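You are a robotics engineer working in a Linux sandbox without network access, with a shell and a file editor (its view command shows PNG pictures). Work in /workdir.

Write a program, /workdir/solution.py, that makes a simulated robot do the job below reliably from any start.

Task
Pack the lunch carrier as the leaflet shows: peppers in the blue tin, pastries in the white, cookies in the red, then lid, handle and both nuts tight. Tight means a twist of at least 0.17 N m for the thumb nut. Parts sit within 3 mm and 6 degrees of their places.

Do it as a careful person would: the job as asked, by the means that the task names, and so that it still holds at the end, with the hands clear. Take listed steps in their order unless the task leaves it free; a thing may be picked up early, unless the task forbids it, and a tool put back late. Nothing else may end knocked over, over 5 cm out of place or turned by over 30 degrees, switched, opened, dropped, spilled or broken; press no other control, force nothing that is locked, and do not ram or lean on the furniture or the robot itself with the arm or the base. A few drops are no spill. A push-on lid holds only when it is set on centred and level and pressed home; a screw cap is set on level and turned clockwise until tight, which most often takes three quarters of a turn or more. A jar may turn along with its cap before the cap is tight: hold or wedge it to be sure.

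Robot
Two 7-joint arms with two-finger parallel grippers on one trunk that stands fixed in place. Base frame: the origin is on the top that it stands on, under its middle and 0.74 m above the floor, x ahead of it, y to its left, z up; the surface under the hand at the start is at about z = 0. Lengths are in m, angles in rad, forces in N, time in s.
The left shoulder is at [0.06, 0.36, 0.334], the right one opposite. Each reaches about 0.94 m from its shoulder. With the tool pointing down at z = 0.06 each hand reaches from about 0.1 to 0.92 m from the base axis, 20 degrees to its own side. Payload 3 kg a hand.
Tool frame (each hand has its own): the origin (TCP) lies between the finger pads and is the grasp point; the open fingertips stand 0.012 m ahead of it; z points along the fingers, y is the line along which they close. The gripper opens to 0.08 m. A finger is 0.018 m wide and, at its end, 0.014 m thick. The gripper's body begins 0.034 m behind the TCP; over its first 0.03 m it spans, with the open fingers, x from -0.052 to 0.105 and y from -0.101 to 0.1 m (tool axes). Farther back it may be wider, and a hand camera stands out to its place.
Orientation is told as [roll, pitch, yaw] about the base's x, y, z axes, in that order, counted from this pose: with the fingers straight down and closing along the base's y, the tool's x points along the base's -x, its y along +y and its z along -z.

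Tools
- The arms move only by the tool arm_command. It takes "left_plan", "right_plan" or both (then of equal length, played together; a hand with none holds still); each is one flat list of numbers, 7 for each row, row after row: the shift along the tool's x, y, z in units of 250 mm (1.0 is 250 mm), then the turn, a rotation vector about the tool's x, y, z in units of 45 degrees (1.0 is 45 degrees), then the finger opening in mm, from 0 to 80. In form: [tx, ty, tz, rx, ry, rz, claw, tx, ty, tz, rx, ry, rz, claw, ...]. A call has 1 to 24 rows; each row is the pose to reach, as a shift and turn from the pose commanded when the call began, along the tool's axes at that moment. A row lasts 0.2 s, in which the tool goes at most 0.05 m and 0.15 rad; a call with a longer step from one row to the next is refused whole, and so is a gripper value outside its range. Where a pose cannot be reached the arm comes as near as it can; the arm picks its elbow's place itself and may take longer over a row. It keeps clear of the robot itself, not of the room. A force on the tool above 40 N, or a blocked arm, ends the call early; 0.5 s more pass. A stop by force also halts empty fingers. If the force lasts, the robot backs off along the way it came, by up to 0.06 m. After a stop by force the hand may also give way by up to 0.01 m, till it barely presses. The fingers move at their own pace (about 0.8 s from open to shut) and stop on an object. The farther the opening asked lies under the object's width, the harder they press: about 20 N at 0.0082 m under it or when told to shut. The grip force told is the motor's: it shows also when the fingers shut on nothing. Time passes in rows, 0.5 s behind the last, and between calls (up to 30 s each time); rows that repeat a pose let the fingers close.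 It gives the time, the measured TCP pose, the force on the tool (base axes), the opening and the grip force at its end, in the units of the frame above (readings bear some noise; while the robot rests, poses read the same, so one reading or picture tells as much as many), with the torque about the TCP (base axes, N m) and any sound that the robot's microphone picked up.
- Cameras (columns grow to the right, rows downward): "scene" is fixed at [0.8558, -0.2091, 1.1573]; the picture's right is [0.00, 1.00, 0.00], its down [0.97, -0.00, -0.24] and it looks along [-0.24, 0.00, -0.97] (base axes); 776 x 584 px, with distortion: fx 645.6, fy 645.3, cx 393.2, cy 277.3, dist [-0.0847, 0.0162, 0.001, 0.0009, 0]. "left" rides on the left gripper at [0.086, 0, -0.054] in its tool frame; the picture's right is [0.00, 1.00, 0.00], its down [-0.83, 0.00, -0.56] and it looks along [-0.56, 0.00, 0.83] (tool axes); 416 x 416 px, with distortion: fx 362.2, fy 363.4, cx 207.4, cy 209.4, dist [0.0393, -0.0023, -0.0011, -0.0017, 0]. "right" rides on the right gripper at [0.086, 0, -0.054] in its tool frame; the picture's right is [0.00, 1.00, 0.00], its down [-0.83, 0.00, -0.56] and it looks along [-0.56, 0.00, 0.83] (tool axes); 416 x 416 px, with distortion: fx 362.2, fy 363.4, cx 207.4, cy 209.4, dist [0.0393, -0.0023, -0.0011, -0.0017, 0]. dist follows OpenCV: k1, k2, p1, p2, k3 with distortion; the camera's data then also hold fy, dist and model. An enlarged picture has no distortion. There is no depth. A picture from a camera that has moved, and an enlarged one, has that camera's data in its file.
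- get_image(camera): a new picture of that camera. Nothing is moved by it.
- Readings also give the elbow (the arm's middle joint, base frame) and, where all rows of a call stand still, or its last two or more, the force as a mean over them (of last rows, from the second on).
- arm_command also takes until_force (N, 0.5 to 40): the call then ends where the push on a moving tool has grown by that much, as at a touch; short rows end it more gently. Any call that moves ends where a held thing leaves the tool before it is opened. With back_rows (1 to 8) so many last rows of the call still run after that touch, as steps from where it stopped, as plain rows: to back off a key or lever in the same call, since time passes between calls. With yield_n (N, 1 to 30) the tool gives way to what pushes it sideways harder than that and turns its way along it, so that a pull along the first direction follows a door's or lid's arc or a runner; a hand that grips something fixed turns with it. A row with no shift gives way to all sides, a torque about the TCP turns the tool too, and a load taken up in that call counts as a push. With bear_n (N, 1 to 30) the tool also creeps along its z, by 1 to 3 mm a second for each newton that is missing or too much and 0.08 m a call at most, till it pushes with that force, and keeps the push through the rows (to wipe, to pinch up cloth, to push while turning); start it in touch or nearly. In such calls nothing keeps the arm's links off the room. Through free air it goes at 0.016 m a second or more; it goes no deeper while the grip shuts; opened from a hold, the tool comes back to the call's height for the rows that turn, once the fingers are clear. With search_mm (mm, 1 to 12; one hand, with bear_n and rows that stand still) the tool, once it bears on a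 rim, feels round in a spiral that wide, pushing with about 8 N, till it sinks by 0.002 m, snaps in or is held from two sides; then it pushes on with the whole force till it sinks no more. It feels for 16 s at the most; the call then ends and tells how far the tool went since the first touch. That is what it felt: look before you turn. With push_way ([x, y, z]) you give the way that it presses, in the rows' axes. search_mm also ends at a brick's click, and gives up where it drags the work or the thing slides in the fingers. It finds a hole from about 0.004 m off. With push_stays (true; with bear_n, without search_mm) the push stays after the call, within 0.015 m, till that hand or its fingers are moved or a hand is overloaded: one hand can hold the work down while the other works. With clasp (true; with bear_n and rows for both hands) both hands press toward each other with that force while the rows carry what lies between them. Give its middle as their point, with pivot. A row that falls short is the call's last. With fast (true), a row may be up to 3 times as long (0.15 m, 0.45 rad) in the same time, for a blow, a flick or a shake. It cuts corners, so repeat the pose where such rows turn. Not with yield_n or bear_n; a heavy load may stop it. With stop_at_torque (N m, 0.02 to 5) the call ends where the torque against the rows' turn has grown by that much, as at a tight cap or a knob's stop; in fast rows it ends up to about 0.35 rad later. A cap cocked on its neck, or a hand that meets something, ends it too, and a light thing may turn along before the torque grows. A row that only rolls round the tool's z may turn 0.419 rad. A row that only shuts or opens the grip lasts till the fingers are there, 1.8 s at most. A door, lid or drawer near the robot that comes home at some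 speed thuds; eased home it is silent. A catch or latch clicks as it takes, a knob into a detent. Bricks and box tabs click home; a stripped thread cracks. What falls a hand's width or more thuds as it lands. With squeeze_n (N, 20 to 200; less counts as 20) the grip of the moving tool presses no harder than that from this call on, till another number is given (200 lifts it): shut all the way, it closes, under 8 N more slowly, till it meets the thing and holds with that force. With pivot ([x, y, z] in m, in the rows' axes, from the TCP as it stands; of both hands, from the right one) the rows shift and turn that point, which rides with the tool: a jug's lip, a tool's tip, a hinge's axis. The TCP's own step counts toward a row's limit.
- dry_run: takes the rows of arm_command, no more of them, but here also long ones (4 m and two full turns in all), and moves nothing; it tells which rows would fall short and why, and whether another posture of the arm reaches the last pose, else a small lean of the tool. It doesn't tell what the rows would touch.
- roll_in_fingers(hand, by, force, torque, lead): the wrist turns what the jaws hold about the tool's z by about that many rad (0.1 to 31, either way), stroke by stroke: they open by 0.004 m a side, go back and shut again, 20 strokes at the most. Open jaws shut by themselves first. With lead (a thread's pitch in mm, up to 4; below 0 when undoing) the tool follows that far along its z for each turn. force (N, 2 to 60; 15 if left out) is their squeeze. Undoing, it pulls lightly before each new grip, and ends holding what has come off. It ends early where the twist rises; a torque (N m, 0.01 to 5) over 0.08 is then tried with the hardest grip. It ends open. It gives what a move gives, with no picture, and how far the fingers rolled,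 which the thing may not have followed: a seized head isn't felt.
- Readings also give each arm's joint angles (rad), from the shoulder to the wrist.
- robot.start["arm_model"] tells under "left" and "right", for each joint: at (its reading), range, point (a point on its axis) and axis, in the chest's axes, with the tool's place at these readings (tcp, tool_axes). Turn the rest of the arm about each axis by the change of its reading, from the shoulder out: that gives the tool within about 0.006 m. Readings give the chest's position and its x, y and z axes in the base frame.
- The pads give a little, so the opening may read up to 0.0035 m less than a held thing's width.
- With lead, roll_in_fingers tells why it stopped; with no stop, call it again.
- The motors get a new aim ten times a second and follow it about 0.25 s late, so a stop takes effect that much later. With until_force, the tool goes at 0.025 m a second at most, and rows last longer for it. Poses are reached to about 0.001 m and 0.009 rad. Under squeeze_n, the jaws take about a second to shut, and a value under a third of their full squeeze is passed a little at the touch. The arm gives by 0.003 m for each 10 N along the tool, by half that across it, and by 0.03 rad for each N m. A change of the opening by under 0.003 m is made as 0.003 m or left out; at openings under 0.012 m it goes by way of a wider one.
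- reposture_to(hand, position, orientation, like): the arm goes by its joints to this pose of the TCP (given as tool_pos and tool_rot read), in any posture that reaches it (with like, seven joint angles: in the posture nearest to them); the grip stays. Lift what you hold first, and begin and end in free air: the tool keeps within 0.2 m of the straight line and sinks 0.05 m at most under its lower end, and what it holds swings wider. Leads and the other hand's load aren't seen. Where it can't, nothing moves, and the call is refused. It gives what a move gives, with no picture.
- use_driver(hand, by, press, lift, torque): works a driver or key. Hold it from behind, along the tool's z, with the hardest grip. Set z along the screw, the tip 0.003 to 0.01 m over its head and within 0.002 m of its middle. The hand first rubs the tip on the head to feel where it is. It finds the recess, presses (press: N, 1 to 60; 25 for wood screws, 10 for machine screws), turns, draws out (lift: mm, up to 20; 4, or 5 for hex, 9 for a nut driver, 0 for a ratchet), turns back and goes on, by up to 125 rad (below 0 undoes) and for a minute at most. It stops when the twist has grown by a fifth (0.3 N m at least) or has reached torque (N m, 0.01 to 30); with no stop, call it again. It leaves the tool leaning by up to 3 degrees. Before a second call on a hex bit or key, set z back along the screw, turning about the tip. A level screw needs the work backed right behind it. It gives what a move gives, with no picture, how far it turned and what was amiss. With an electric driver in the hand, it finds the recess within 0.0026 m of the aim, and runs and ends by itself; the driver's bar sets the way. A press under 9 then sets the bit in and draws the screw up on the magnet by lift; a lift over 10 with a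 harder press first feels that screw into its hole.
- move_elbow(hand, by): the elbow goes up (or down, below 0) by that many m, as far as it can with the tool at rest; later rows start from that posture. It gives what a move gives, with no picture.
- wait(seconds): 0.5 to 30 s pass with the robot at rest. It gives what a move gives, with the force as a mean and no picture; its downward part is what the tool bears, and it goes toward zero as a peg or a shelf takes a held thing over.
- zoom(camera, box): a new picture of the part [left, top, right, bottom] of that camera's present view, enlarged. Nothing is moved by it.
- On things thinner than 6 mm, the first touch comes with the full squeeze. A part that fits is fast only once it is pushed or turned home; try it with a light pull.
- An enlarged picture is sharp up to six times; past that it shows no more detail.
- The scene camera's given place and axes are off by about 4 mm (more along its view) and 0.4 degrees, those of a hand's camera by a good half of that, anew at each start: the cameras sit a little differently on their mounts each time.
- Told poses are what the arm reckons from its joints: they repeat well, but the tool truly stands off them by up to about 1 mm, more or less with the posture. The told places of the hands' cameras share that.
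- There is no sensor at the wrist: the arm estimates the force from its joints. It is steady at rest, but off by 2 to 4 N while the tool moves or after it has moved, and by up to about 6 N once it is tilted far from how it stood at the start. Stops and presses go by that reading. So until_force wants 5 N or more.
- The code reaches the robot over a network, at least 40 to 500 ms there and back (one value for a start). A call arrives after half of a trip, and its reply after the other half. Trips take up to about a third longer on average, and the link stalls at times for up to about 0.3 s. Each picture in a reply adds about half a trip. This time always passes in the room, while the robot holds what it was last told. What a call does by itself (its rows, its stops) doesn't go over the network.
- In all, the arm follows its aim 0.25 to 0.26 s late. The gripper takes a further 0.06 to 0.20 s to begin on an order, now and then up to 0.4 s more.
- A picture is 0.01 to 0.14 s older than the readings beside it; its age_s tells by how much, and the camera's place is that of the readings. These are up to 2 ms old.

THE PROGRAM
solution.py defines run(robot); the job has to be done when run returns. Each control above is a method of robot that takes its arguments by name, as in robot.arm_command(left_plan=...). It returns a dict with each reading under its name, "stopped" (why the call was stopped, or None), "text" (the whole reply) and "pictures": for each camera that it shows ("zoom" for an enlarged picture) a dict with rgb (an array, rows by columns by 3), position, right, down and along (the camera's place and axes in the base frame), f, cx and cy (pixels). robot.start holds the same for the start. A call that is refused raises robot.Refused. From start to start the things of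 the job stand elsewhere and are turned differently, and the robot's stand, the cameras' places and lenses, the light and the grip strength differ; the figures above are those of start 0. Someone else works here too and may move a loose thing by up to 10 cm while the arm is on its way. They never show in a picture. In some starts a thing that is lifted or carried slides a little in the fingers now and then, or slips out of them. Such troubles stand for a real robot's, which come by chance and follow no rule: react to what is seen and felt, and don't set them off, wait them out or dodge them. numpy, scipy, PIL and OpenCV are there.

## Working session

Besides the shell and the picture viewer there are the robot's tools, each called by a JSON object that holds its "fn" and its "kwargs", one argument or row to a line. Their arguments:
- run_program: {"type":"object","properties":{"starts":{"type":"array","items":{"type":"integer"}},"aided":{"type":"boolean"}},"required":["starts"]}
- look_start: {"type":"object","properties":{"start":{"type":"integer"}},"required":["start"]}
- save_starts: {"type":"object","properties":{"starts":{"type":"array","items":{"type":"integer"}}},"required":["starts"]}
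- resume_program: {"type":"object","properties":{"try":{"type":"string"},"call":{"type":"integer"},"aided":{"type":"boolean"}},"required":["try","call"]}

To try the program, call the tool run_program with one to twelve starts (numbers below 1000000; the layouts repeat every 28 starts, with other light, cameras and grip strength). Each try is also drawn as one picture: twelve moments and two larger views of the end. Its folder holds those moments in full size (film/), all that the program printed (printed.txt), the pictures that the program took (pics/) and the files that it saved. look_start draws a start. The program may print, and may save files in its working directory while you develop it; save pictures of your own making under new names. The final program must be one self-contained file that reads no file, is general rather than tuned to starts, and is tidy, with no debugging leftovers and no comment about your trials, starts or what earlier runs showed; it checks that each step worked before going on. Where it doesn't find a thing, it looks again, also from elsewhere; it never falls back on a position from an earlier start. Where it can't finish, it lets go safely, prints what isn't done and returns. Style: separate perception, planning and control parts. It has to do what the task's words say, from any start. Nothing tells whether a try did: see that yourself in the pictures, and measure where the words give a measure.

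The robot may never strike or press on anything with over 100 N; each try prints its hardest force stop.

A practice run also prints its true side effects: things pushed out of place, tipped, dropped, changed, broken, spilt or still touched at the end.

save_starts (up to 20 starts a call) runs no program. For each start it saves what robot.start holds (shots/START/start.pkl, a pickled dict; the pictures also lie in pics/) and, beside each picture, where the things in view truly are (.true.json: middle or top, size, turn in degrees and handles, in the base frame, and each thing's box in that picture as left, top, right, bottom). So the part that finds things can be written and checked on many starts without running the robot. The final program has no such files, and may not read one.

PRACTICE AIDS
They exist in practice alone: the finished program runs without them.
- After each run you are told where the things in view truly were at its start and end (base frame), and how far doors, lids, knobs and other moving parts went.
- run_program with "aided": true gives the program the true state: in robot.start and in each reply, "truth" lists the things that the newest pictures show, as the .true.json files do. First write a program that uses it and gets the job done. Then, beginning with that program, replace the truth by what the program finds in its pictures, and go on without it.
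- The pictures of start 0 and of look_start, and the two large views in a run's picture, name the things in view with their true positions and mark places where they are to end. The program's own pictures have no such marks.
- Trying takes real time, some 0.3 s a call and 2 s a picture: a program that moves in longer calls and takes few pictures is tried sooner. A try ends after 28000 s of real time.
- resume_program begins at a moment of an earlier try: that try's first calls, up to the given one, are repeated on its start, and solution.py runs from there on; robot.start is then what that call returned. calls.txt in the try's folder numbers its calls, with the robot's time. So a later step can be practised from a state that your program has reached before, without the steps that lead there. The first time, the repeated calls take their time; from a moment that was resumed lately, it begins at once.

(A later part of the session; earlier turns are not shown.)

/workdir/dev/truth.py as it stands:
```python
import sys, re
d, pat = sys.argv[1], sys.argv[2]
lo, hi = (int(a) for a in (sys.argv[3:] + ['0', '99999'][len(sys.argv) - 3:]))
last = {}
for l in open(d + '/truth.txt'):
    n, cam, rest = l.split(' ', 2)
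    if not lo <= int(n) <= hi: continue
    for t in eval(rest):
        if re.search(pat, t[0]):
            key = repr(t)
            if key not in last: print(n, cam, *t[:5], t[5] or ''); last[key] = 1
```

{"fn": "run_program", "kwargs": {
  "starts": [20,26,17,51],
  "aided": true
}}

```text
start 20: the program ran to its end; ended at 383 s after 159 calls; force stops 0; side effects: none; picture: runs/033_start20/film.png
truly, at the start (base frame, m): carrier frame middle [0.464, -0.197, 0.082], turned 88.0 degrees; blue food tin middle [0.619, -0.339, 0.036], turned -104.0 degrees; white food tin middle [0.576, -0.588, 0.03], turned 93.0 degrees; red food tin middle [0.384, -0.392, 0.026], turned 33.0 degrees; stuffed pepper middle [0.637, -0.069, 0.029], turned 119.0 degrees; stuffed pepper middle [0.633, 0.048, 0.029], turned 87.0 degrees; stuffed pepper middle [0.564, 0.218, 0.029], turned 67.0 degrees; stuffed pepper middle [0.645, 0.237, 0.029], turned -72.0 degrees; coiled pastry middle [0.554, -0.021, 0.019], turned 87.0 degrees; coiled pastry middle [0.639, 0.143, 0.019], turned 73.0 degrees; syrup cookie middle [0.474, -0.006, 0.019], turned -161.0 degrees; syrup cookie middle [0.481, 0.056, 0.019], turned 87.0 degrees; syrup cookie middle [0.524, 0.137, 0.019], turned 84.0 degrees; syrup cookie middle [0.489, 0.212, 0.019], turned 87.0 degrees; carrier lid middle [0.389, -0.605, 0.021], turned -44.0 degrees; carrier handle middle [0.411, 0.062, 0.03], turned 87.0 degrees
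truly, at the end (base frame, m): carrier frame middle [0.464, -0.197, 0.082], turned 88.0 degrees; blue food tin middle [0.464, -0.197, 0.032], turned -93.0 degrees; white food tin middle [0.585, -0.351, 0.03], turned 9.0 degrees; red food tin middle [0.384, -0.392, 0.026], turned 33.0 degrees; stuffed pepper middle [0.637, -0.069, 0.029], turned 119.0 degrees; stuffed pepper middle [0.633, 0.048, 0.029], turned 87.0 degrees; stuffed pepper middle [0.564, 0.218, 0.029], turned 67.0 degrees; stuffed pepper middle [0.645, 0.237, 0.029], turned -72.0 degrees; coiled pastry middle [0.554, -0.021, 0.019], turned 87.0 degrees; coiled pastry middle [0.639, 0.143, 0.019], turned 73.0 degrees; syrup cookie middle [0.474, -0.006, 0.019], turned -161.0 degrees; syrup cookie middle [0.481, 0.056, 0.019], turned 87.0 degrees; syrup cookie middle [0.524, 0.137, 0.019], turned 84.0 degrees; syrup cookie middle [0.489, 0.212, 0.019], turned 87.0 degrees; carrier lid middle [0.389, -0.605, 0.021], turned -44.0 degrees; carrier handle middle [0.411, 0.062, 0.03], turned 87.0 degrees
While packing a white tin: the white tin is not in the fingers.
While packing a white tin: the fingers met something on their way down to the white tin.
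While packing a white tin: the fingers met something on their way down to the white tin.
While packing a white tin: the fingers met something on their way down to the white tin.
While packing a white tin: the fingers met something on their way down to the white tin.
While packing a white tin: the fingers met something on their way down to the white tin.
While packing a white tin: the fingers met something on their way down to the white tin.
Not done: packing a white tin, packing a pastry, packing a pastry, packing a red tin, packing a cookie, packing a cookie, packing a cookie, packing a cookie, packing a lid, packing a handle, packing a nut, packing a nut, running the second nut down, tightening the first nut, tightening the second nut.
[159 383] end

start 26: the program ran to its end; ended at 1210 s after 468 calls; force stops 0; side effects: none; picture: runs/033_start26/film.png
truly, at the start (base frame, m): carrier frame middle [0.46, -0.168, 0.082], turned 91.0 degrees; blue food tin middle [0.636, -0.333, 0.036], turned -124.0 degrees; white food tin middle [0.639, -0.544, 0.03], turned 142.0 degrees; red food tin middle [0.438, -0.39, 0.026], turned 92.0 degrees; stuffed pepper middle [0.648, -0.042, 0.029], turned -59.0 degrees; stuffed pepper middle [0.63, 0.058, 0.029], turned 90.0 degrees; stuffed pepper middle [0.591, 0.189, 0.029], turned -33.0 degrees; stuffed pepper middle [0.599, 0.257, 0.029], turned 25.0 degrees; coiled pastry middle [0.555, -0.015, 0.019], turned 90.0 degrees; coiled pastry middle [0.555, 0.075, 0.019], turned 90.0 degrees; syrup cookie middle [0.478, -0.02, 0.019], turned 90.0 degrees; syrup cookie middle [0.478, 0.058, 0.019], turned 90.0 degrees; syrup cookie middle [0.478, 0.136, 0.019], turned 90.0 degrees; syrup cookie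 middle [0.444, 0.289, 0.011], turned 97.0 degrees; carrier lid middle [0.431, -0.605, 0.021], turned 45.0 degrees; carrier handle middle [0.408, 0.06, 0.03], turned 90.0 degrees
truly, at the end (base frame, m): carrier frame middle [0.459, -0.168, 0.082], turned 93.0 degrees; blue food tin middle [0.46, -0.168, 0.032], turned 92.0 degrees; white food tin middle [0.639, -0.544, 0.03], turned 142.0 degrees; red food tin middle [0.438, -0.39, 0.026], turned 92.0 degrees; stuffed pepper middle [0.487, -0.183, 0.032], turned 87.0 degrees; stuffed pepper middle [0.479, -0.141, 0.033], turned 49.0 degrees; stuffed pepper middle [0.591, 0.189, 0.029], turned -33.0 degrees; stuffed pepper middle [0.599, 0.257, 0.029], turned 25.0 degrees; coiled pastry middle [0.555, -0.015, 0.019], turned 90.0 degrees; coiled pastry middle [0.555, 0.075, 0.019], turned 90.0 degrees; syrup cookie middle [0.478, -0.02, 0.019], turned 90.0 degrees; syrup cookie middle [0.478, 0.058, 0.019], turned 90.0 degrees; syrup cookie middle [0.478, 0.136, 0.019], turned 90.0 degrees; syrup cookie middle [0.444, 0.289, 0.011], turned 97.0 degrees; carrier lid middle [0.431, -0.605, 0.021], turned 45.0 degrees; carrier handle middle [0.408, 0.06, 0.03], turned 90.0 degrees
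While packing a blue tin: the blue tin is not in the fingers.
While packing a pepper: the pepper is not in the fingers.
While packing a pepper: the pepper is not in the fingers.
While packing a pepper: there is no room for the hand at the pepper.
While packing a pepper: there is no room for the hand at the pepper.
While packing a pepper: there is no room for the hand at the pepper.
While packing a pepper: there is no room for the hand at the pepper.
While packing a pepper: there is no room for the hand at the pepper.
Not done: packing a pepper, packing a pepper, packing a pepper, packing a pepper, packing a white tin, packing a red tin, packing a cookie, packing a cookie, packing a cookie, packing a cookie, packing a lid, packing a handle, packing a nut, packing a nut, running the second nut down, tightening the first nut, tightening the second nut.
[468 1210] end

start 17: the program ran to its end; ended at 737 s after 323 calls; force stops 0; side effects: none; picture: runs/033_start17/film.png
truly, at the start (base frame, m): carrier frame middle [0.459, -0.163, 0.082], turned 91.0 degrees; blue food tin middle [0.646, -0.345, 0.036], turned 78.0 degrees; white food tin middle [0.634, -0.553, 0.03], turned -168.0 degrees; red food tin middle [0.348, -0.366, 0.024], turned -34.0 degrees; stuffed pepper middle [0.65, -0.054, 0.029], turned 36.0 degrees; stuffed pepper middle [0.639, 0.067, 0.029], turned 97.0 degrees; stuffed pepper middle [0.646, 0.176, 0.029], turned 131.0 degrees; stuffed pepper middle [0.42, 0.192, 0.029], turned -89.0 degrees; coiled pastry middle [0.57, -0.03, 0.019], turned -91.0 degrees; coiled pastry middle [0.555, 0.075, 0.019], turned 90.0 degrees; syrup cookie middle [0.494, -0.04, 0.019], turned -114.0 degrees; syrup cookie middle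 [0.455, 0.069, 0.019], turned -172.0 degrees; syrup cookie middle [0.57, 0.275, 0.016], turned 175.0 degrees; syrup cookie middle [0.474, 0.262, 0.019], turned 139.0 degrees; carrier lid middle [0.391, -0.563, 0.021], turned -59.0 degrees; carrier handle middle [0.408, 0.06, 0.03], turned 90.0 degrees
truly, at the end (base frame, m): carrier frame middle [0.457, -0.163, 0.082], turned 91.0 degrees; blue food tin middle [0.457, -0.163, 0.032], turned 91.0 degrees; white food tin middle [0.458, -0.162, 0.076], turned -89.0 degrees; red food tin middle [0.458, -0.162, 0.11], turned -89.0 degrees; stuffed pepper middle [0.65, -0.054, 0.029], turned 36.0 degrees; stuffed pepper middle [0.639, 0.067, 0.029], turned 97.0 degrees; stuffed pepper middle [0.646, 0.176, 0.029], turned 131.0 degrees; stuffed pepper middle [0.42, 0.192, 0.029], turned -89.0 degrees; coiled pastry middle [0.57, -0.03, 0.019], turned -91.0 degrees; coiled pastry middle [0.555, 0.075, 0.019], turned 90.0 degrees; syrup cookie middle [0.432, -0.144, 0.113], turned -83.0 degrees; syrup cookie middle [0.479, -0.136, 0.108], turned 27.0 degrees; syrup cookie middle [0.57, 0.275, 0.016], turned 175.0 degrees; syrup cookie middle [0.474, 0.262, 0.019], turned 139.0 degrees; carrier lid middle [0.391, -0.563, 0.021], turned -59.0 degrees; carrier handle middle [0.408, 0.06, 0.03], turned 90.0 degrees
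While packing a white tin: the white tin is not in the fingers.
While packing a red tin: the red tin is not in the fingers.
While packing a cookie: the cookie is not in the fingers.
While packing a cookie: the cookie is not in the fingers.
While packing a cookie: there is no room for the hand at the cookie.
While packing a cookie: there is no room for the hand at the cookie.
While packing a cookie: there is no room for the hand at the cookie.
While packing a cookie: there is no room for the hand at the cookie.
While packing a cookie: there is no room for the hand at the cookie.
Not done: packing a cookie, packing a cookie, packing a cookie, packing a cookie, packing a lid, packing a handle, packing a nut, packing a nut, running the second nut down, tightening the first nut, tightening the second nut.
[323 737] end

start 51: the program ran to its end; ended at 1175 s after 657 calls; force stops 0; side effects: none; picture: runs/033_start51/film.png
truly, at the start (base frame, m): carrier frame middle [0.529, -0.185, 0.082], turned -2.0 degrees; blue food tin middle [0.614, -0.406, 0.036], turned 83.0 degrees; white food tin middle [0.611, -0.602, 0.03], turned 133.0 degrees; red food tin middle [0.407, -0.379, 0.026], turned 120.0 degrees; stuffed pepper middle [0.666, -0.024, 0.029], turned -122.0 degrees; stuffed pepper middle [0.655, 0.054, 0.029], turned 30.0 degrees; stuffed pepper middle [0.466, 0.284, 0.022], turned -96.0 degrees; stuffed pepper middle [0.547, 0.101, 0.029], turned 20.0 degrees; coiled pastry middle [0.555, -0.015, 0.019], turned 90.0 degrees; coiled pastry middle [0.388, 0.2, 0.019], turned 113.0 degrees; syrup cookie middle [0.488, -0.021, 0.019], turned -80.0 degrees; syrup cookie middle [0.478, 0.058, 0.019], turned 90.0 degrees; syrup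 cookie middle [0.478, 0.136, 0.019], turned 90.0 degrees; syrup cookie middle [0.526, 0.216, 0.019], turned 55.0 degrees; carrier lid middle [0.393, -0.59, 0.021], turned -12.0 degrees; carrier handle middle [0.416, 0.006, 0.03], turned 95.0 degrees
truly, at the end (base frame, m): carrier frame middle [0.494, -0.186, 0.082], turned -6.0 degrees; blue food tin middle [0.493, -0.185, 0.032], turned 174.0 degrees; white food tin middle [0.494, -0.185, 0.076], turned 174.0 degrees; red food tin middle [0.494, -0.187, 0.11], turned -6.0 degrees; carrier lid middle [0.494, -0.187, 0.135], turned -17.0 degrees; carrier handle middle [0.494, -0.186, 0.17], turned -6.0 degrees; thumb nut middle [0.424, -0.179, 0.158], turned -79.0 degrees; thumb nut middle [0.563, -0.192, 0.158], turned -173.0 degrees; tin board middle [0.528, -0.488, 0.004], turned 83.0 degrees; teal t-shirt middle [0.184, -0.661, 0.031], its own corners (two of the hem, then the upper outer ends) [[0.15, -0.633, 0.002], [0.208, -0.644, 0.001], [0.27, -0.629, 0.001], [0.136, -0.698, 0.001]], the middle of its top edge [0.241, -0.676, 0.022], 20% lying open
While packing a handle: the handle is not in the fingers.
While packing a handle: the handle is not in the fingers.
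While tightening the first nut: a nut does not get tight.
The carrier is packed.
[657 1175] end
```

```bash
cd /workdir; grep -vE "^\[.*\]     (arm|elbow)" runs/033_start20/log.txt | sed -n '/DROP/,$p' | grep -vE "^(food|tin mat|leaflet|pepper|pastry|cookie|nut|lid|handle|red|blue|frame)" | cut -c1-260 | head -40; grep -A3 "pick |" runs/033_start20/log.txt | tail -8 | cut -c1-300
```

```text
[  54  120.2] DROP white tin 40 [ 464.24 -196.44  212.88]
[  55  120.2]  fit010 holds | white tin p=[ 464.07 -197.47  178.37] yaw=87.8 tilt=2.2 q=0.19 d=[-0.26  0.3  -0.53] r=[-2.25 -0.24 -0.05] slips [[1.0, -0.1, 0.1]] paint 0.52 cpu 0.2
[  56  122.4]     wai {'seconds': 1.0} r [ 519.7 -198.4  217.4] h87.9 F[ 3.1 -0.6 -0.9] Tz-0.07 w0.0/17.8  
[  56  122.4] MISHAP in stack the white tin is not in the fingers
[  56  122.4] take_stock
[  57  122.4]  fit011 holds | white tin p=[ 464.74 -194.    178.61] yaw=87.9 tilt=1.9 q=0.19 d=[ 0.42  1.3  -0.28] r=[ 1.91 -0.22  0.02] slips [[-1.5, -0.2, 0.1]] paint 0.57 cpu 0.2
[  58  124.5]     wai {'seconds': 1.0} r [ 519.7 -198.4  217.4] h87.9 F[ 2.9 -0.5 -0.8] Tz-0.08 w0.0/17.9  
[  59  125.6] survey
[  69  136.5] survey -> 
white tin p=[ 583.21 -352.87    7.99] yaw=7.8 tilt=0.0 q=0.57
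[  69  136.5] stack white tin
[  69  136.5] fetch white tin
[  69  136.5] choose white tin  
[  71  136.5] choose -> right pick [ 575.63 -297.58   46.99] h8 lean 0 release [ 409.63 -195.26   93.2 ] h88 lean 0 gripcost 0.0 cpu 0.4
[  71  136.5] pick white tin 
[  74  161.3]  fit012 pick | white tin p=[ 584.13 -351.74    7.99] yaw=8.8 tilt=0.0 q=0.43 d=[ 0.92  1.13 -0.  ] r=[-0.   -0.    0.99] slips [[0.0, -0.0, 2.9]] 
[  75  164.9] MISHAP in pick the fingers met something on their way down to the white tin
[  75  164.9] take_stock
[  76  166.6] survey
[  85  175.8] survey -> 
white tin p=[ 583.35 -352.44    7.99] yaw=7.7 tilt=0.0 q=0.58
[  85  175.8] stack white tin
[  85  175.8] fetch white tin
[  85  175.8] choose white tin  
[  87  175.8] choose -> right pick [ 590.78 -407.74   46.99] h8 lean 0 release [ 521.26 -199.54   93.2 ] h88 lean 0 gripcost 0.0 cpu 0.4
[  87  175.8] pick white tin 
[  89  199.1]  fit013 pick | white tin p=[ 584.29 -351.75    7.99] yaw=8.9 tilt=0.0 q=0.46 d=[0.93 0.69 0.  ] r=[0.   0.   1.25] slips [[0.0, -0.0, 2.7]] 
[  90  202.7] MISHAP in pick the fingers met something on their way down to the white tin
[  90  202.7] take_stock
[  91  204.2] survey
[ 101  215.2] survey -> 
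white tin p=[ 583.42 -352.43    7.99] yaw=7.7 tilt=0.0 q=0.59
[ 101  215.2] stack white tin
[ 101  215.2] fetch white tin
[ 101  215.2] choose white tin  
[ 103  215.2] choose -> right pick [ 575.96 -297.13   47.99] h8 lean 16 release [ 521.15 -199.71   94.2 ] h-92 lean 16 gripcost 5.333333333333333 cpu 0.3
[ 103  215.2] pick white tin 
[ 105  238.8]  fit014 pick | white tin p=[ 584.94 -351.69    7.99] yaw=8.0 tilt=0.0 q=0.54 d=[ 1.52  0.74 -0.  ] r=[0.   0.   0.33] slips [[0.0, -0.0, 4.2]] 
[ 106  242.4] MISHAP in pick the fingers met something on their way down to the white tin
[ 106  242.4] take_stock
[ 138  325.7]     arm {'right_plan': 4, 'until_force': 6.0} r [ 592.2 -406.6   64.2] h-172.6 F[-0.7 -1.  10.1] Tz-0.05 w20.9/0.0 l changed by as much as was asked; the commanded pose now lies on the row's line, as far along as the tool got 
[ 138  325.7] MISHAP in pick the fingers met something on their way down to the white tin
[ 138  325.7] take_stock
--
[ 155  369.8]  fit017 pick | white tin p=[ 585.99 -351.32    7.99] yaw=8.1 tilt=0.0 q=0.44 d=[ 1.65  0.95 -0.  ] r=[-0.    0.    0.27] slips [[-0.0, -0.0, 3.1]] 
[ 156  373.5]     arm {'right_plan': 4, 'until_force': 6.0} r [ 578.3 -296.7   64.3] h-171.9 F[1.7 1.  0.4] Tz0.1 w20.9/0.1 l changed by as much as was asked; the commanded pose now lies on the row's line, as far along as the tool got 
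[ 156  373.5] MISHAP in pick the fingers met something on their way down to the white tin
[ 156  373.5] FAILED packing a white tin
```

```bash
cd /workdir; grep -E "=====|MISHAP|twist|FAILED|leant|STALL" runs/033_start51/log.txt | cut -c1-160
```

```text
[  24   45.8] ===== 1 packing a blue tin
[  44   97.0] ===== 2 packing a pepper
[  63  128.3] ===== 3 packing a pepper
[  83  165.1] ===== 4 packing a pepper
[ 100  191.9] ===== 5 packing a pepper
[ 126  242.9] ===== 6 packing a white tin
[ 149  281.7] ===== 7 packing a pastry
[ 180  334.6] ===== 8 packing a pastry
[ 197  358.8] ===== 9 packing a red tin
[ 214  385.5] STALL right want [ 526.4  -240.46  118.53] h-3 gap 4.592236343365472 0.10458324109263949 [0.24 0.18 0.   2.47 0.07 0.48 0.24] [ 0.55  0.45 -0.24  
[ 217  388.6] STALL right want [ 526.3  -240.94  216.8 ] h-3 gap 4.606400621018757 0.0939720629719436 [ 0.24 -0.02  0.    2.44  0.05  0.72  0.26] [ 0.55  0.45 -
[ 220  391.2] ===== 10 packing a cookie
[ 239  418.4] ===== 11 packing a cookie
[ 257  443.5] ===== 12 packing a cookie
[ 274  465.5] ===== 13 packing a cookie
[ 292  494.3] ===== 14 packing a lid
[ 313  522.5] ===== 15 packing a handle
[ 324  537.8] MISHAP in pick the handle is not in the fingers
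[ 351  606.9] MISHAP in pick the handle is not in the fingers
[ 409  735.9] ===== 16 packing a nut
[ 432  767.5] ===== 17 packing a nut
[ 457  806.0] ===== 18 running the second nut down
[ 504  901.0] ===== 19 tightening the first nut
[ 551 1012.7] twist 
[ 568 1032.0] twist -> 0.03 cpu 0.1
[ 586 1072.4] twist 
[ 589 1076.3] STALL left want [ 461.7 -182.2  168.2] h-131 gap 5.7801384066473815 0.8772551345853481 [ 0.8   0.57  0.16  1.71 -0.12  0.88 -1.29] [-0.38  0.53  0
[ 601 1086.6] twist -> -0.06 cpu 0.1
[ 601 1086.6] MISHAP in tighten a nut does not get tight
[ 622 1121.5] twist 
[ 628 1129.4] twist -> 0.18 cpu 0.0
[ 633 1133.8] ===== 20 tightening the second nut
[ 644 1154.4] twist 
[ 651 1162.5] twist -> 0.20 cpu 0.0
```

```bash
cd /workdir; python3 - <<'EOF'
import cv2, numpy as np, glob
ims=[cv2.resize(cv2.imread(f),(600,600)) for f in ['runs/033_start20/fit012_pick.jpg','runs/033_start20/fit014_pick.jpg']]
e=cv2.imread(sorted(glob.glob('runs/033_start20/film/*'))[-1]); print(sorted(glob.glob('runs/033_start20/film/*'))[-3:])
ims.append(cv2.resize(e,(800,600)))
cv2.imwrite('v/a.png',np.hstack(ims))
EOF
python3 dev/truth.py runs/033_start20 "white|blue" 50 110 | cut -c1-250 | head
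```

```text
['runs/033_start20/film/09_275s.png', 'runs/033_start20/film/10_333s.png', 'runs/033_start20/film/11_383s.png']
52 right blue food tin [0.464, -0.197, 0.032] -93.0 0 [0.004, 0.06] 
52 right white food tin [0.579, -0.588, 0.054] 93.0 1 [0.03, 0.077] 
55 right white food tin [0.583, -0.351, 0.03] 10.0 180 [0.008, 0.052] 
94 left white food tin [0.584, -0.351, 0.03] 10.0 180 [0.008, 0.052] 
```

View /workdir/v/a.png

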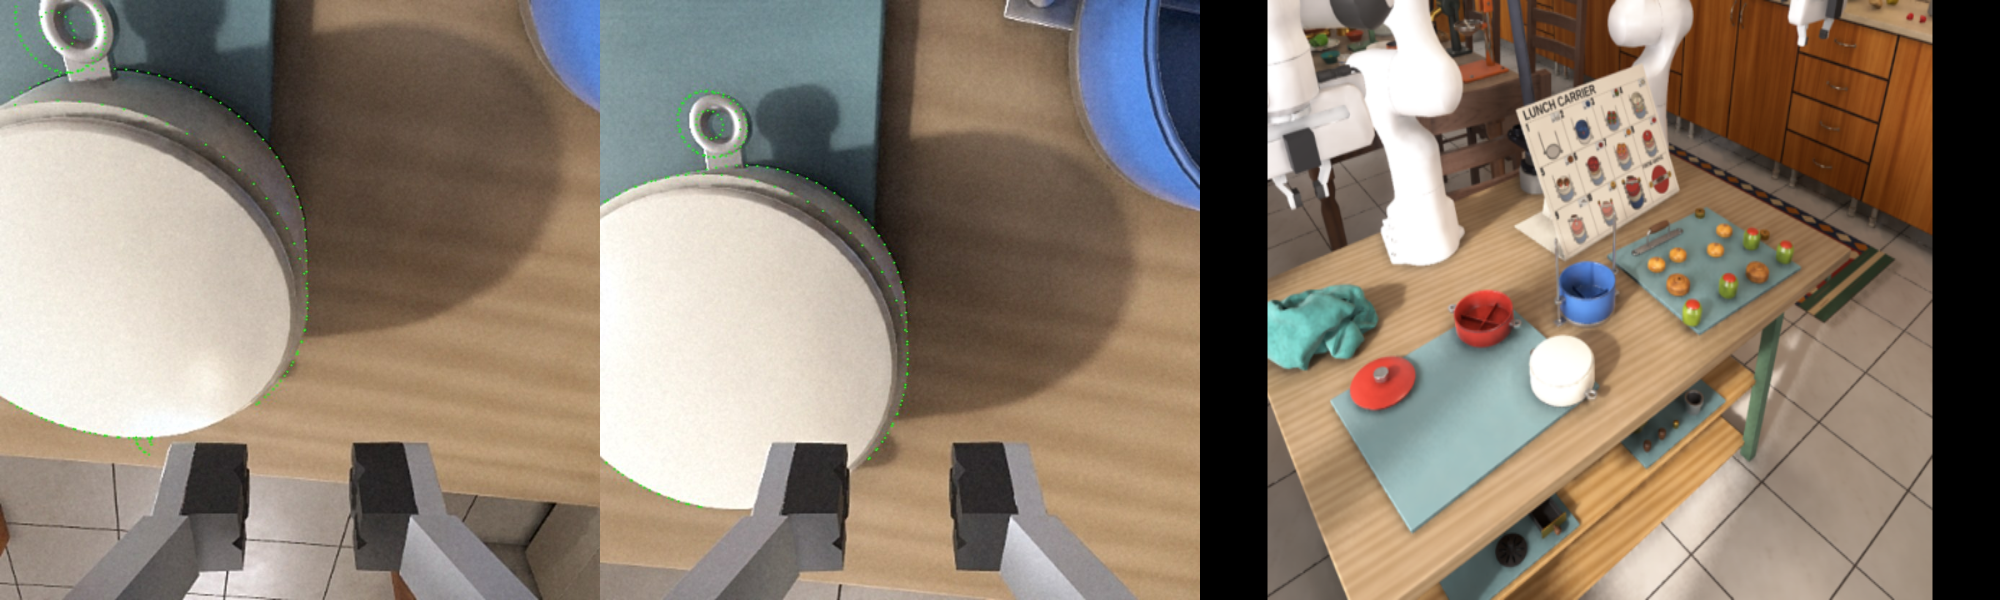

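```bash
cd /workdir; for s in 26 17; do echo "== $s"; grep -E "DROP|MISHAP|locate|seek|choose ->|=====|confirm ->| check " runs/033_start$s/log.txt | cut -c1-230 | head -42; done; python3 - <<'EOF'
import cv2, numpy as np, glob
ims=[cv2.resize(cv2.imread(sorted(glob.glob(f'runs/033_start{s}/fit*_locate.jpg'))[-1]),(1400,700)) for s in (26,17)]
cv2.imwrite('v/a.png',np.vstack(ims))
EOF
```

```text
== 26
[  24   47.0] ===== 1 packing a blue tin
[  26   47.0] choose -> right pick [ 681.66 -362.86   59.  ] h56 lean 0 release [ 515.28 -166.42   55.3 ] h91 lean 0 gripcost 0.0 cpu 0.3
[  34   81.1] DROP blue tin 20 [ 458.42 -168.25  224.87]
[  36   83.0] MISHAP in stack the blue tin is not in the fingers
[  52  121.2]  fit007 locate | blue tin p=[ 583.23 -277.92    6.24] yaw=37.1 tilt=6.2 q=0.78 d=[0. 0. 0.] r=[0. 0. 0.] slips [[0.5, -0.6, 0.5], [-0.5, 0.6, 0.0]] blue tin at [ 583.2  -271.56   51.94] lodges False cpu 1
[  55  126.2] choose -> right pick [ 617.09 -316.71   61.59] h37 lean 6 release [ 514.98 -166.16   55.3 ] h91 lean 0 gripcost 0.0 cpu 0.4
[  82  173.9]  fit014 check | blue tin p=[ 459.65 -167.29    3.81] yaw=93.0 tilt=0.1 q=0.73 d=[ 0.81  0.59 -0.49] r=[0.07 0.05 0.31] | frame p=[ 459.23 -167.7    -0.  ] yaw=92.8 tilt=0.0 q=0.51 d=[0.36 0.24 0.  ] r=[0.   0.   0.13
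[  82  173.9] confirm -> rel [0.  0.  4.3] want (0, 0, 4.3) error 0.0 mm 0.0 deg cpu 1.6
[  82  173.9] ===== 2 packing a pepper
[  85  178.5] choose -> left pick [648.92 -46.96  41.  ] h-75 lean 13 release [ 440.03 -150.31   43.3 ] h-42 lean 13 gripcost 0 cpu 0.6
[  95  194.1] DROP pepper 15 [ 435.36 -145.84  200.  ]
[  96  194.1] MISHAP in fill the pepper is not in the fingers
[ 118  233.0] seek 
[ 123  270.2]  fit019 check | pepper p=[ 433.76 -155.09   12.3 ] yaw=-42.4 tilt=14.6 q=0.28 d=[-3.95 -4.18  1.34] r=[-13.52  -5.45   0.01] | blue tin p=[ 459.86 -167.49    4.3 ] yaw=92.3 tilt=0.0 q=0.77 d=[ 0.41  0.24 -0.  ] r=[ 0
[ 123  270.2] MISHAP in confirm the pepper does not sit in its place
[ 123  270.2]  fit020 check | pepper p=[ 487.77 -189.83    6.29] yaw=137.3 tilt=11.5 q=0.37 d=[ 1.97  2.84 -4.43] r=[-9.47 -6.59  0.02] | blue tin p=[ 459.75 -167.63    4.3 ] yaw=92.3 tilt=0.0 q=0.77 d=[-0.11 -0.14 -0.  ] r=[0. 0.
[ 123  270.2] MISHAP in confirm the pepper does not sit in its place
[ 123  270.2]  fit021 check | pepper p=[ 440.33 -188.49    0.85] yaw=47.3 tilt=5.3 q=0.34 d=[ 1.51  1.02 -9.54] r=[ 4.75 -2.34  0.01] | blue tin p=[ 459.75 -167.61    4.3 ] yaw=92.3 tilt=0.0 q=0.77 d=[0.   0.02 0.  ] r=[ 0.  0. -0
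[ 123  270.2] MISHAP in confirm the pepper does not sit in its place
[ 123  270.2]  fit022 check | pepper p=[ 486.3  -145.08    9.98] yaw=-132.7 tilt=7.8 q=0.30 d=[ 3.67 -3.62 -0.51] r=[ 7.13 -3.07  0.01] | blue tin p=[ 459.7  -167.48    4.3 ] yaw=92.3 tilt=0.0 q=0.77 d=[-0.05  0.13 -0.  ] r=[0. 0.
[ 123  270.2] MISHAP in confirm the pepper does not sit in its place
[ 123  270.2]  fit023 locate |  slips [[0.1, -0.2, -0.1], [-0.1, 0.2, 0.0]] pepper at [ 435.76 -146.07   30.3 ] lodges None cpu 5
[ 127  283.8]  fit024 locate |  slips [[0.0, 0.1, -0.0], [-0.0, -0.1, 0.0]] pepper at [ 435.36 -145.84    0.  ] lodges None cpu 4
[ 131  292.6]  fit025 locate |  slips [[0.0, 0.0, 0.0], [-0.2, 0.0, -0.2]] pepper at [541.62 -94.15   0.  ] lodges None cpu 4
[ 135  301.8]  fit026 locate |  slips [[0.0, 0.0, -0.0], [-0.0, -0.0, -0.0]] pepper at [647.88 -42.46   0.  ] lodges None cpu 3
[ 139  310.4]  fit027 locate |  slips [[0.9, -0.2, -0.5], [-0.9, 0.2, 0.4]] pepper at [456.12 -77.55  -0.  ] lodges None cpu 4
[ 143  319.2]  fit028 locate |  slips [[0.2, -0.4, -0.4], [-0.2, 0.4, 0.4]] pepper at [ 369.78 -171.07   -0.  ] lodges None cpu 2
[ 147  326.5]  fit029 locate |  slips [[-0.2, -0.1, -0.0], [0.2, 0.1, 0.1]] pepper at [ 463.29 -257.41    0.  ] lodges None cpu 3
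[ 151  336.2]  fit030 locate |  slips [[0.4, -0.1, -0.4], [-0.4, 0.0, 0.5]] pepper at [ 549.63 -163.9     0.  ] lodges None cpu 4
[ 151  336.2] seek -> False cpu 36.9
[ 154  342.8] choose -> left pick [632.43  63.84  41.  ] h-120 lean 13 release [ 440.67 -149.91   43.3 ] h137 lean 13 gripcost 2 cpu 0.7
[ 162  358.5] DROP pepper 45 [ 457.8  -121.83  199.92]
[ 163  358.5] MISHAP in fill the pepper is not in the fingers
[ 185  399.3] seek 
[ 189  431.6]  fit035 check | pepper p=[ 434.69 -152.29   11.77] yaw=-42.4 tilt=13.5 q=0.27 d=[-2.9 -2.   0.9] r=[-12.4   -5.24   0.06] | blue tin p=[ 459.81 -167.27    4.3 ] yaw=92.4 tilt=0.0 q=0.78 d=[ 0.41  0.25 -0.  ] r=[ 0.  
[ 189  431.6] MISHAP in confirm the pepper does not sit in its place
[ 189  431.6]  fit036 check | pepper p=[ 490.01 -187.84   14.17] yaw=137.4 tilt=8.7 q=0.36 d=[ 4.51 -1.19  3.63] r=[ 6.56 -5.74  0.02] | blue tin p=[ 459.65 -167.28    4.3 ] yaw=92.4 tilt=0.0 q=0.78 d=[-0.16 -0.01 -0.  ] r=[ 0.  0
[ 189  431.6] MISHAP in confirm the pepper does not sit in its place
[ 189  431.6]  fit037 check | pepper p=[ 441.28 -188.77    0.55] yaw=47.4 tilt=5.5 q=0.35 d=[ 1.71  1.03 -9.85] r=[ 3.05 -4.6   0.02] | blue tin p=[ 459.71 -167.32    4.3 ] yaw=92.4 tilt=0.0 q=0.79 d=[ 0.05 -0.05  0.  ] r=[0.   0.
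[ 189  431.6] MISHAP in confirm the pepper does not sit in its place
[ 189  431.6]  fit038 check | pepper p=[ 475.36 -145.98   15.08] yaw=-132.6 tilt=7.6 q=0.44 d=[-4.24 -0.28  4.6 ] r=[-5.55  5.13  0.02] | blue tin p=[ 459.89 -167.3     4.3 ] yaw=92.4 tilt=0.0 q=0.78 d=[ 0.18  0.02 -0.  ] r=[0.   
[ 189  431.6] MISHAP in confirm the pepper does not sit in its place
== 17
[  25   45.8] ===== 1 packing a blue tin
[  27   45.8] choose -> right pick [ 700.04 -356.82   59.  ] h78 lean 0 release [ 515.21 -163.54   55.3 ] h90 lean 0 gripcost 0.0 cpu 0.3
[  45   98.4]  fit007 check | blue tin p=[ 459.55 -162.94    3.75] yaw=90.6 tilt=0.6 q=0.73 d=[ 1.08  0.32 -0.55] r=[ 0.19  0.58 -0.05] | frame p=[ 459.51 -163.43   -0.  ] yaw=90.5 tilt=0.0 q=0.53 d=[ 0.57 -0.03 -0.  ] r=[ 0.    0
[  45   98.4] confirm -> rel [0.  0.  4.3] want (0, 0, 4.3) error 0.0 mm 0.0 deg cpu 1.8
[  45   98.4] ===== 2 packing a white tin
[  47   98.4] choose -> right pick [ 644.84 -608.63   47.  ] h12 lean 0 release [ 515.31 -162.91   93.2 ] h91 lean 0 gripcost 0.0 cpu 0.3
[  55  115.6] DROP white tin 0 [ 460.31 -163.31  213.08]
[  57  117.5] MISHAP in stack the white tin is not in the fingers
[  79  138.5] seek 
[  84  146.4]  fit012 check | white tin p=[ 455.57 -161.91   56.79] yaw=90.8 tilt=7.7 q=0.75 d=[-0.04 -0.82  2.28] r=[3.98 6.58 0.29] | frame p=[ 460.   -164.27    0.  ] yaw=90.4 tilt=0.0 q=0.46 d=[ 0.49 -0.83  0.  ] r=[-0.    0. 
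[  84  146.4] MISHAP in confirm the white tin does not sit in its place
[  84  146.4]  fit013 locate | white tin p=[ 455.54 -162.1    58.44] yaw=-89.2 tilt=7.8 q=0.76 d=[0. 0. 0.] r=[0. 0. 0.] slips [[0.6, 0.1, -0.1], [-0.6, -0.1, 0.0]] white tin at [ 459.51 -163.43   74.2 ] lodges True cpu 16
[  84  146.4] seek -> False cpu 18.0
[  88  168.3]  fit014 locate | white tin p=[ 456.37 -161.31   58.42] yaw=90.9 tilt=7.9 q=0.77 d=[0. 0. 0.] r=[0. 0. 0.] slips [[0.2, 0.6, 0.2], [-0.2, -0.6, -0.1]] white tin at [ 459.47 -164.54   92.12] lodges True cpu 14
[  90  168.3] choose -> right pick [ 405.45 -165.33  103.42] h91 lean 8 release [ 404.2  -164.68   93.2 ] h90 lean 0 gripcost 0.0 cpu 0.4
[ 109  213.3]  fit019 check | white tin p=[ 458.45 -163.2    53.76] yaw=89.5 tilt=0.5 q=0.69 d=[ 0.32 -0.46 -0.45] r=[ 0.25  0.38 -0.53] | frame p=[ 458.86 -163.6    -0.  ] yaw=89.8 tilt=0.0 q=0.51 d=[ 0.5  -0.71 -0.  ] r=[-0.    
[ 109  213.3] confirm -> rel [ 0.   0.  54.2] want (0, 0, 54.2) error 0.0 mm 0.0 deg cpu 2.3
[ 109  213.3] ===== 3 packing a red tin
[ 113  221.5]  fit020 locate | red tin p=[ 351.21 -366.04    5.71] yaw=145.7 tilt=6.7 q=0.76 d=[0. 0. 0.] r=[0. 0. 0.] slips [[-0.2, 0.1, 0.5], [0.2, -0.1, 0.5]] red tin at [ 345.35 -366.08   31.38] lodges False cpu 2
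[ 115  221.5] choose -> right pick [ 378.69 -320.5    41.88] h146 lean 12 release [ 514.66 -163.81  124.2 ] h90 lean 16 gripcost 5.333333333333333 cpu 0.3
[ 123  236.3] DROP red tin 0 [ 458.55 -163.23  204.4 ]
[ 125  238.2] MISHAP in stack the red tin is not in the fingers
[ 148  262.8] seek 
[ 152  271.3]  fit025 check | red tin p=[ 458.95 -164.94   90.77] yaw=90.6 tilt=3.3 q=0.32 d=[ 1.04 -0.17 -1.48] r=[-2.57  2.12  0.79] | frame p=[ 459.07 -164.44    0.  ] yaw=90.1 tilt=0.0 q=0.48 d=[ 0.21 -0.84  0.  ] r=[-0.    0.
[ 152  271.3] MISHAP in confirm the red tin does not sit in its place
[ 152  271.3]  fit026 locate | red tin p=[ 454.71 -164.69  113.73] yaw=85.4 tilt=36.9 q=0.69 d=[0. 0. 0.] r=[0. 0. 0.] slips [[-0.2, 0.1, 0.1], [0.2, -0.1, -0.3]] red tin at [ 458.86 -163.6   112.2 ] lodges True cpu 17
[ 152  271.3] seek -> False cpu 20.2
[ 156  295.8]  fit027 locate | red tin p=[ 454.32 -164.68  113.23] yaw=81.2 tilt=36.2 q=0.76 d=[0. 0. 0.] r=[0. 0. 0.] slips [[-0.3, -0.1, -0.1], [0.3, 0.1, -0.2]] red tin at [ 468.75 -157.84  134.51] lodges True cpu 18
[ 158  295.8] choose -> right pick [ 423.58 -144.19  165.29] h81 lean 36 release [ 403.27 -164.55  123.2 ] h90 lean 0 gripcost 0.0 cpu 0.4
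[ 177  343.9]  fit032 check | red tin p=[ 458.51 -162.83   92.23] yaw=90.9 tilt=0.6 q=0.74 d=[0.66 0.42 0.03] r=[ 0.55 -0.06 -0.24] | frame p=[ 458.1  -163.32   -0.  ] yaw=91.2 tilt=0.0 q=0.53 d=[ 0.28  0.18 -0.  ] r=[0.   0.   0.
[ 177  343.9] confirm -> rel [ 0.   0.  92.2] want (0, 0, 92.2) error 0.0 mm 0.0 deg cpu 2.8
[ 177  343.9] ===== 4 packing a cookie
[ 181  351.8] choose -> left pick [499.07 -36.98  24.5 ] h-150 lean 6 release [ 439.26 -145.25  114.7 ] h136 lean 6 gripcost 2 cpu 0.8
[ 188  367.1]  fit034 locate | cookie p=[529.59  29.04   8.  ] yaw=-0.0 tilt=0.0 q=0.91 d=[0. 0. 0.] r=[0. 0. 0.] slips [[-0.4, -0.1, -0.1], [0.0, 0.0, 0.1]] cookie at [493.88 -39.98  19.  ] lodges False cpu 0
[ 191  371.7] choose -> left pick [531.14  23.24  24.5 ] h-75 lean 6 release [ 439.26 -145.25  114.7 ] h-44 lean 6 gripcost 0 cpu 0.8
[ 199  384.6] DROP cookie 0 [ 434.66 -140.07  190.25]
[ 200  384.6] MISHAP in fill the cookie is not in the fingers
[ 215  398.4] choose -> left pick [460.15  66.4   24.5 ] h-30 lean 6 release [ 438.61 -144.56  114.7 ] h-44 lean 6 gripcost 0 cpu 0.7
[ 223  424.5] DROP cookie 10 [ 434.54 -140.52  190.91]
[ 224  424.5] MISHAP in fill the cookie is not in the fingers
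[ 246  458.2] seek 
[ 251  488.3]  fit043 check | cookie p=[ 432.7  -147.38  102.32] yaw=-43.8 tilt=14.7 q=0.78 d=[-1.9  -3.97  3.76] r=[-14.64  -0.45   0.02] | red tin p=[ 458.53 -163.     92.2 ] yaw=91.5 tilt=0.0 q=0.73 d=[ 0.86 -0.13  0.  ] r=[0. 
```

View /workdir/v/a.png

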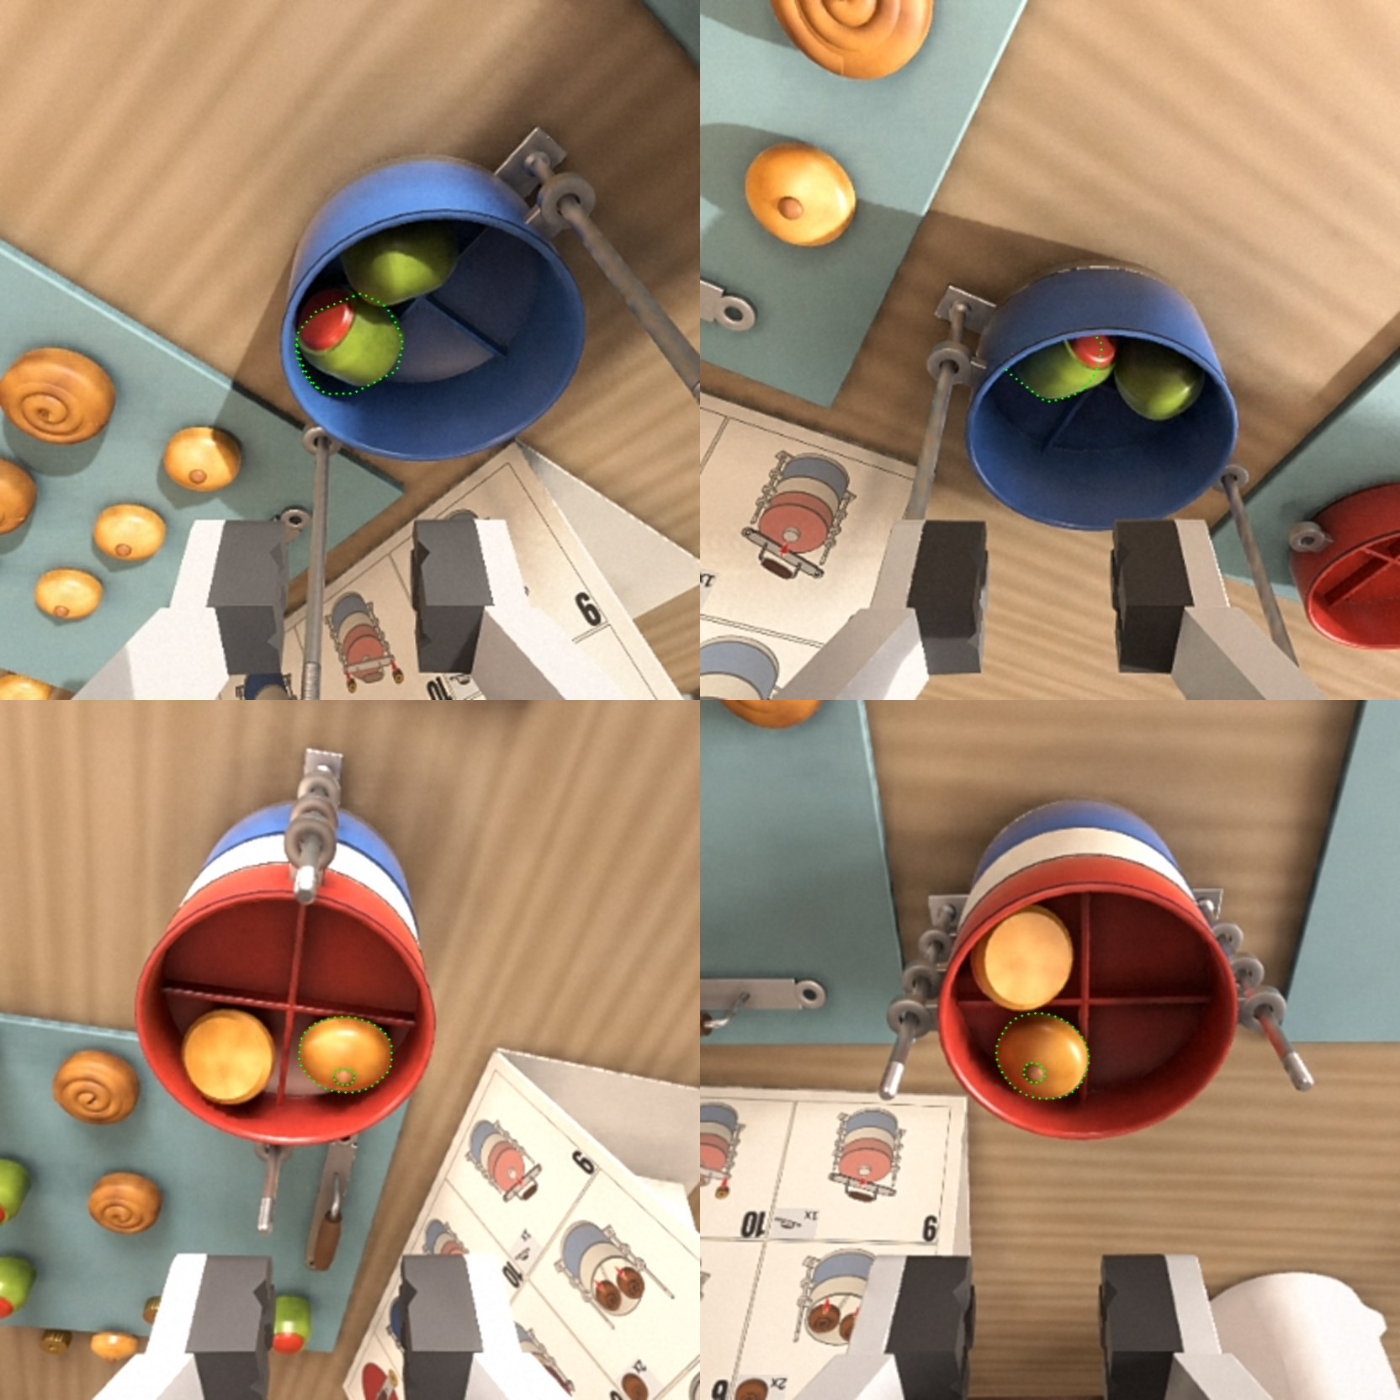

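```bash
cd /workdir; cat /tmp/slips.py; python3 /tmp/slips.py | cut -c1-200 | tail -40
```

```text
import glob, re
for d in sorted(glob.glob('/workdir/runs/0[23]*_start*')):
    try: L = open(d + '/log.txt').read().splitlines()
    except: continue
    n_pick = sum('pick -> True' in l for l in L)
    print(d.split('/')[-1], 'picks', n_pick)
    grip = None
    for i, l in enumerate(L):
        m = re.match(r'\[\s*(\d+)\s+(\S+)\].*squeeze_n.*?([lr]) \[(.*?)\]', l)
        if m: grip = (float(m.group(2)), m.group(4))
        if 'MISHAP' in l and 'not in the fingers' in l:
            moves = [x for x in L[max(0, i - 14):i] if re.search(r'\]\s+arm', x)]
            last = moves[-1]
            print('    ', l[:13], l.split('MISHAP')[1][:45], '| grip at', grip, '|', re.sub(r'\s+', ' ', last)[:200].replace('_plan', ''), '...', last[-70:] if 'left the' in last else '')
     [ 130  263.3]  in pick the pepper is not in the fingers | grip at (261.7, '657.4 111.2  25.9') | [ 129 263.3] arm {'left': 2} l [657.4 112.1 51.2] h32.9 F[-1.2 -0.9 -2.6] Tz0.05 w36.5/6.7  ... 
030_start47 picks 20
030_start49 picks 18
030_start51 picks 1
     [  35   87.5]  in stack the blue tin is not in the fingers | grip at (80.9, ' 559.6 -399.2   58.8') | [ 33 85.6] arm {'right': 13, 'left': 13} l [397.8 42.1 363.3] h-59.8 F[ 1.6 1.9 -0.8] Tz-0.17
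030_start52 picks 19
     [ 148  366.4]  in set_down the pepper is not in the fingers | grip at (362.3, ' 644.5 -101.4   19.4') | [ 147 366.4] arm {'right': 18} r [642.9 13.5 50.8] h122.7 F[0.7 2. 0.6] Tz-0.24 w35.4/0.0 s
     [ 177  448.4]  in set_down the pepper is not in the fingers | grip at (444.9, '647.5 -45.3  27.3') | [ 176 448.4] arm {'right': 14} r [645.8 22.9 55.6] h130.7 F[1.1 0.9 1.3] Tz0.0 w34.8/0.0 stopp
     [ 425  925.2]  in pick the handle is not in the fingers | grip at (920.4, '400.1  34.6  43.9') | [ 423 922.8] arm {'left': 1} l [399.6 34.5 68.9] h-107.1 F[ 0.4 1.6 -0.4] Tz-0.01 w0.0/18.7  ... 
031_start10 picks 10
031_start17 picks 20
031_start20 picks 5
031_start26 picks 7
     [  33   78.2]  in pick the blue tin is not in the fingers | grip at (75.2, ' 681.4 -363.4   58.8') | [ 31 76.2] arm {'right': 2} r [ 681.5 -362.6 83.7] h55.7 F[ 0. 0.5 -1.7] Tz-0.05 w8.0/0.0  ...
032_start280 picks 0
032_start281 picks 0
032_start282 picks 0
032_start283 picks 0
032_start284 picks 0
032_start285 picks 0
032_start287 picks 0
032_start288 picks 0
032_start289 picks 0
032_start291 picks 0
032_start292 picks 0
032_start304 picks 0
033_start17 picks 7
     [  57  117.5]  in stack the white tin is not in the fingers | grip at (109.0, ' 646.2 -607.5   48. ') | [ 55 115.6] arm {'right': 1} r [ 515.9 -164.2 216.5] h90.7 F[ 0.7 -1.8 0.9] Tz-0.02 w0.0/18
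     [ 125  238.2]  in stack the red tin is not in the fingers | grip at (230.8, ' 377.8 -320.5   41.4') | [ 123 236.3] arm {'right': 1} r [ 514.3 -163.5 208.1] h89.9 F[-0.4 0.5 0.1] Tz0.06 w0.0/18.7 
     [ 200  384.6]  in fill the cookie is not in the fingers | grip at (379.4, '530.8  23.   24.7') | [ 199 384.6] arm {'left': 1} l [ 438.7 -144.1 196.5] h-43.8 F[0. 0.5 0.7] Tz-0.08 w36.4/0.0  ... 
     [ 224  424.5]  in fill the cookie is not in the fingers | grip at (419.8, '460.7  66.4  24.1') | [ 223 424.5] arm {'left': 1} l [ 438.5 -144.4 197. ] h-43.7 F[-0.1 0.3 1.2] Tz-0.05 w35.5/0.2  ...
033_start20 picks 2
     [  56  122.4]  in stack the white tin is not in the fingers | grip at (113.2, ' 632.6 -584.6   47.4') | [ 54 120.2] arm {'right': 1} r [ 519.7 -198.4 217.4] h87.9 F[ 3.1 -0.4 -0.9] Tz-0.08 w0.0/1
033_start26 picks 4
     [  36   83.0]  in stack the blue tin is not in the fingers | grip at (76.3, ' 681.2 -364.5   59.1') | [ 34 81.1] arm {'right': 1} r [ 514.2 -166.5 229.3] h91.2 F[ 0.5 0. -1.1] Tz-0.03 w0.0/23.2  
     [  96  194.1]  in fill the pepper is not in the fingers | grip at (188.4, '650.3 -48.9  41.1') | [ 95 194.1] arm {'left': 1} l [ 439.4 -149.3 214.6] h-41.9 F[1.4 1.3 0.3] Tz-0.15 w34.0/0.1  ... 
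     [ 163  358.5]  in fill the pepper is not in the fingers | grip at (352.5, '631.2  63.3  40.6') | [ 162 358.5] arm {'left': 1} l [ 463.9 -125.6 212.6] h149.4 F[0.3 0.2 1.6] Tz-0.09 w34.4/0.1  ... 
033_start51 picks 18
     [ 324  537.8]  in pick the handle is not in the fingers | grip at (533.6, '416.3   6.4  44.3') | [ 322 535.8] arm {'left': 1} l [416.1 6.6 69.1] h-85.4 F[-1.6 3.6 -1.3] Tz-0.05 w0.0/17.7  ... 
     [ 351  606.9]  in pick the handle is not in the fingers | grip at (602.9, '386.4   3.4  24. ') | [ 349 604.9] arm {'left': 1} l [386.3 3.5 49.3] h-174.2 F[ 0.5 3.1 -2.4] Tz-0.33 w0.0/17.3  ... 
```

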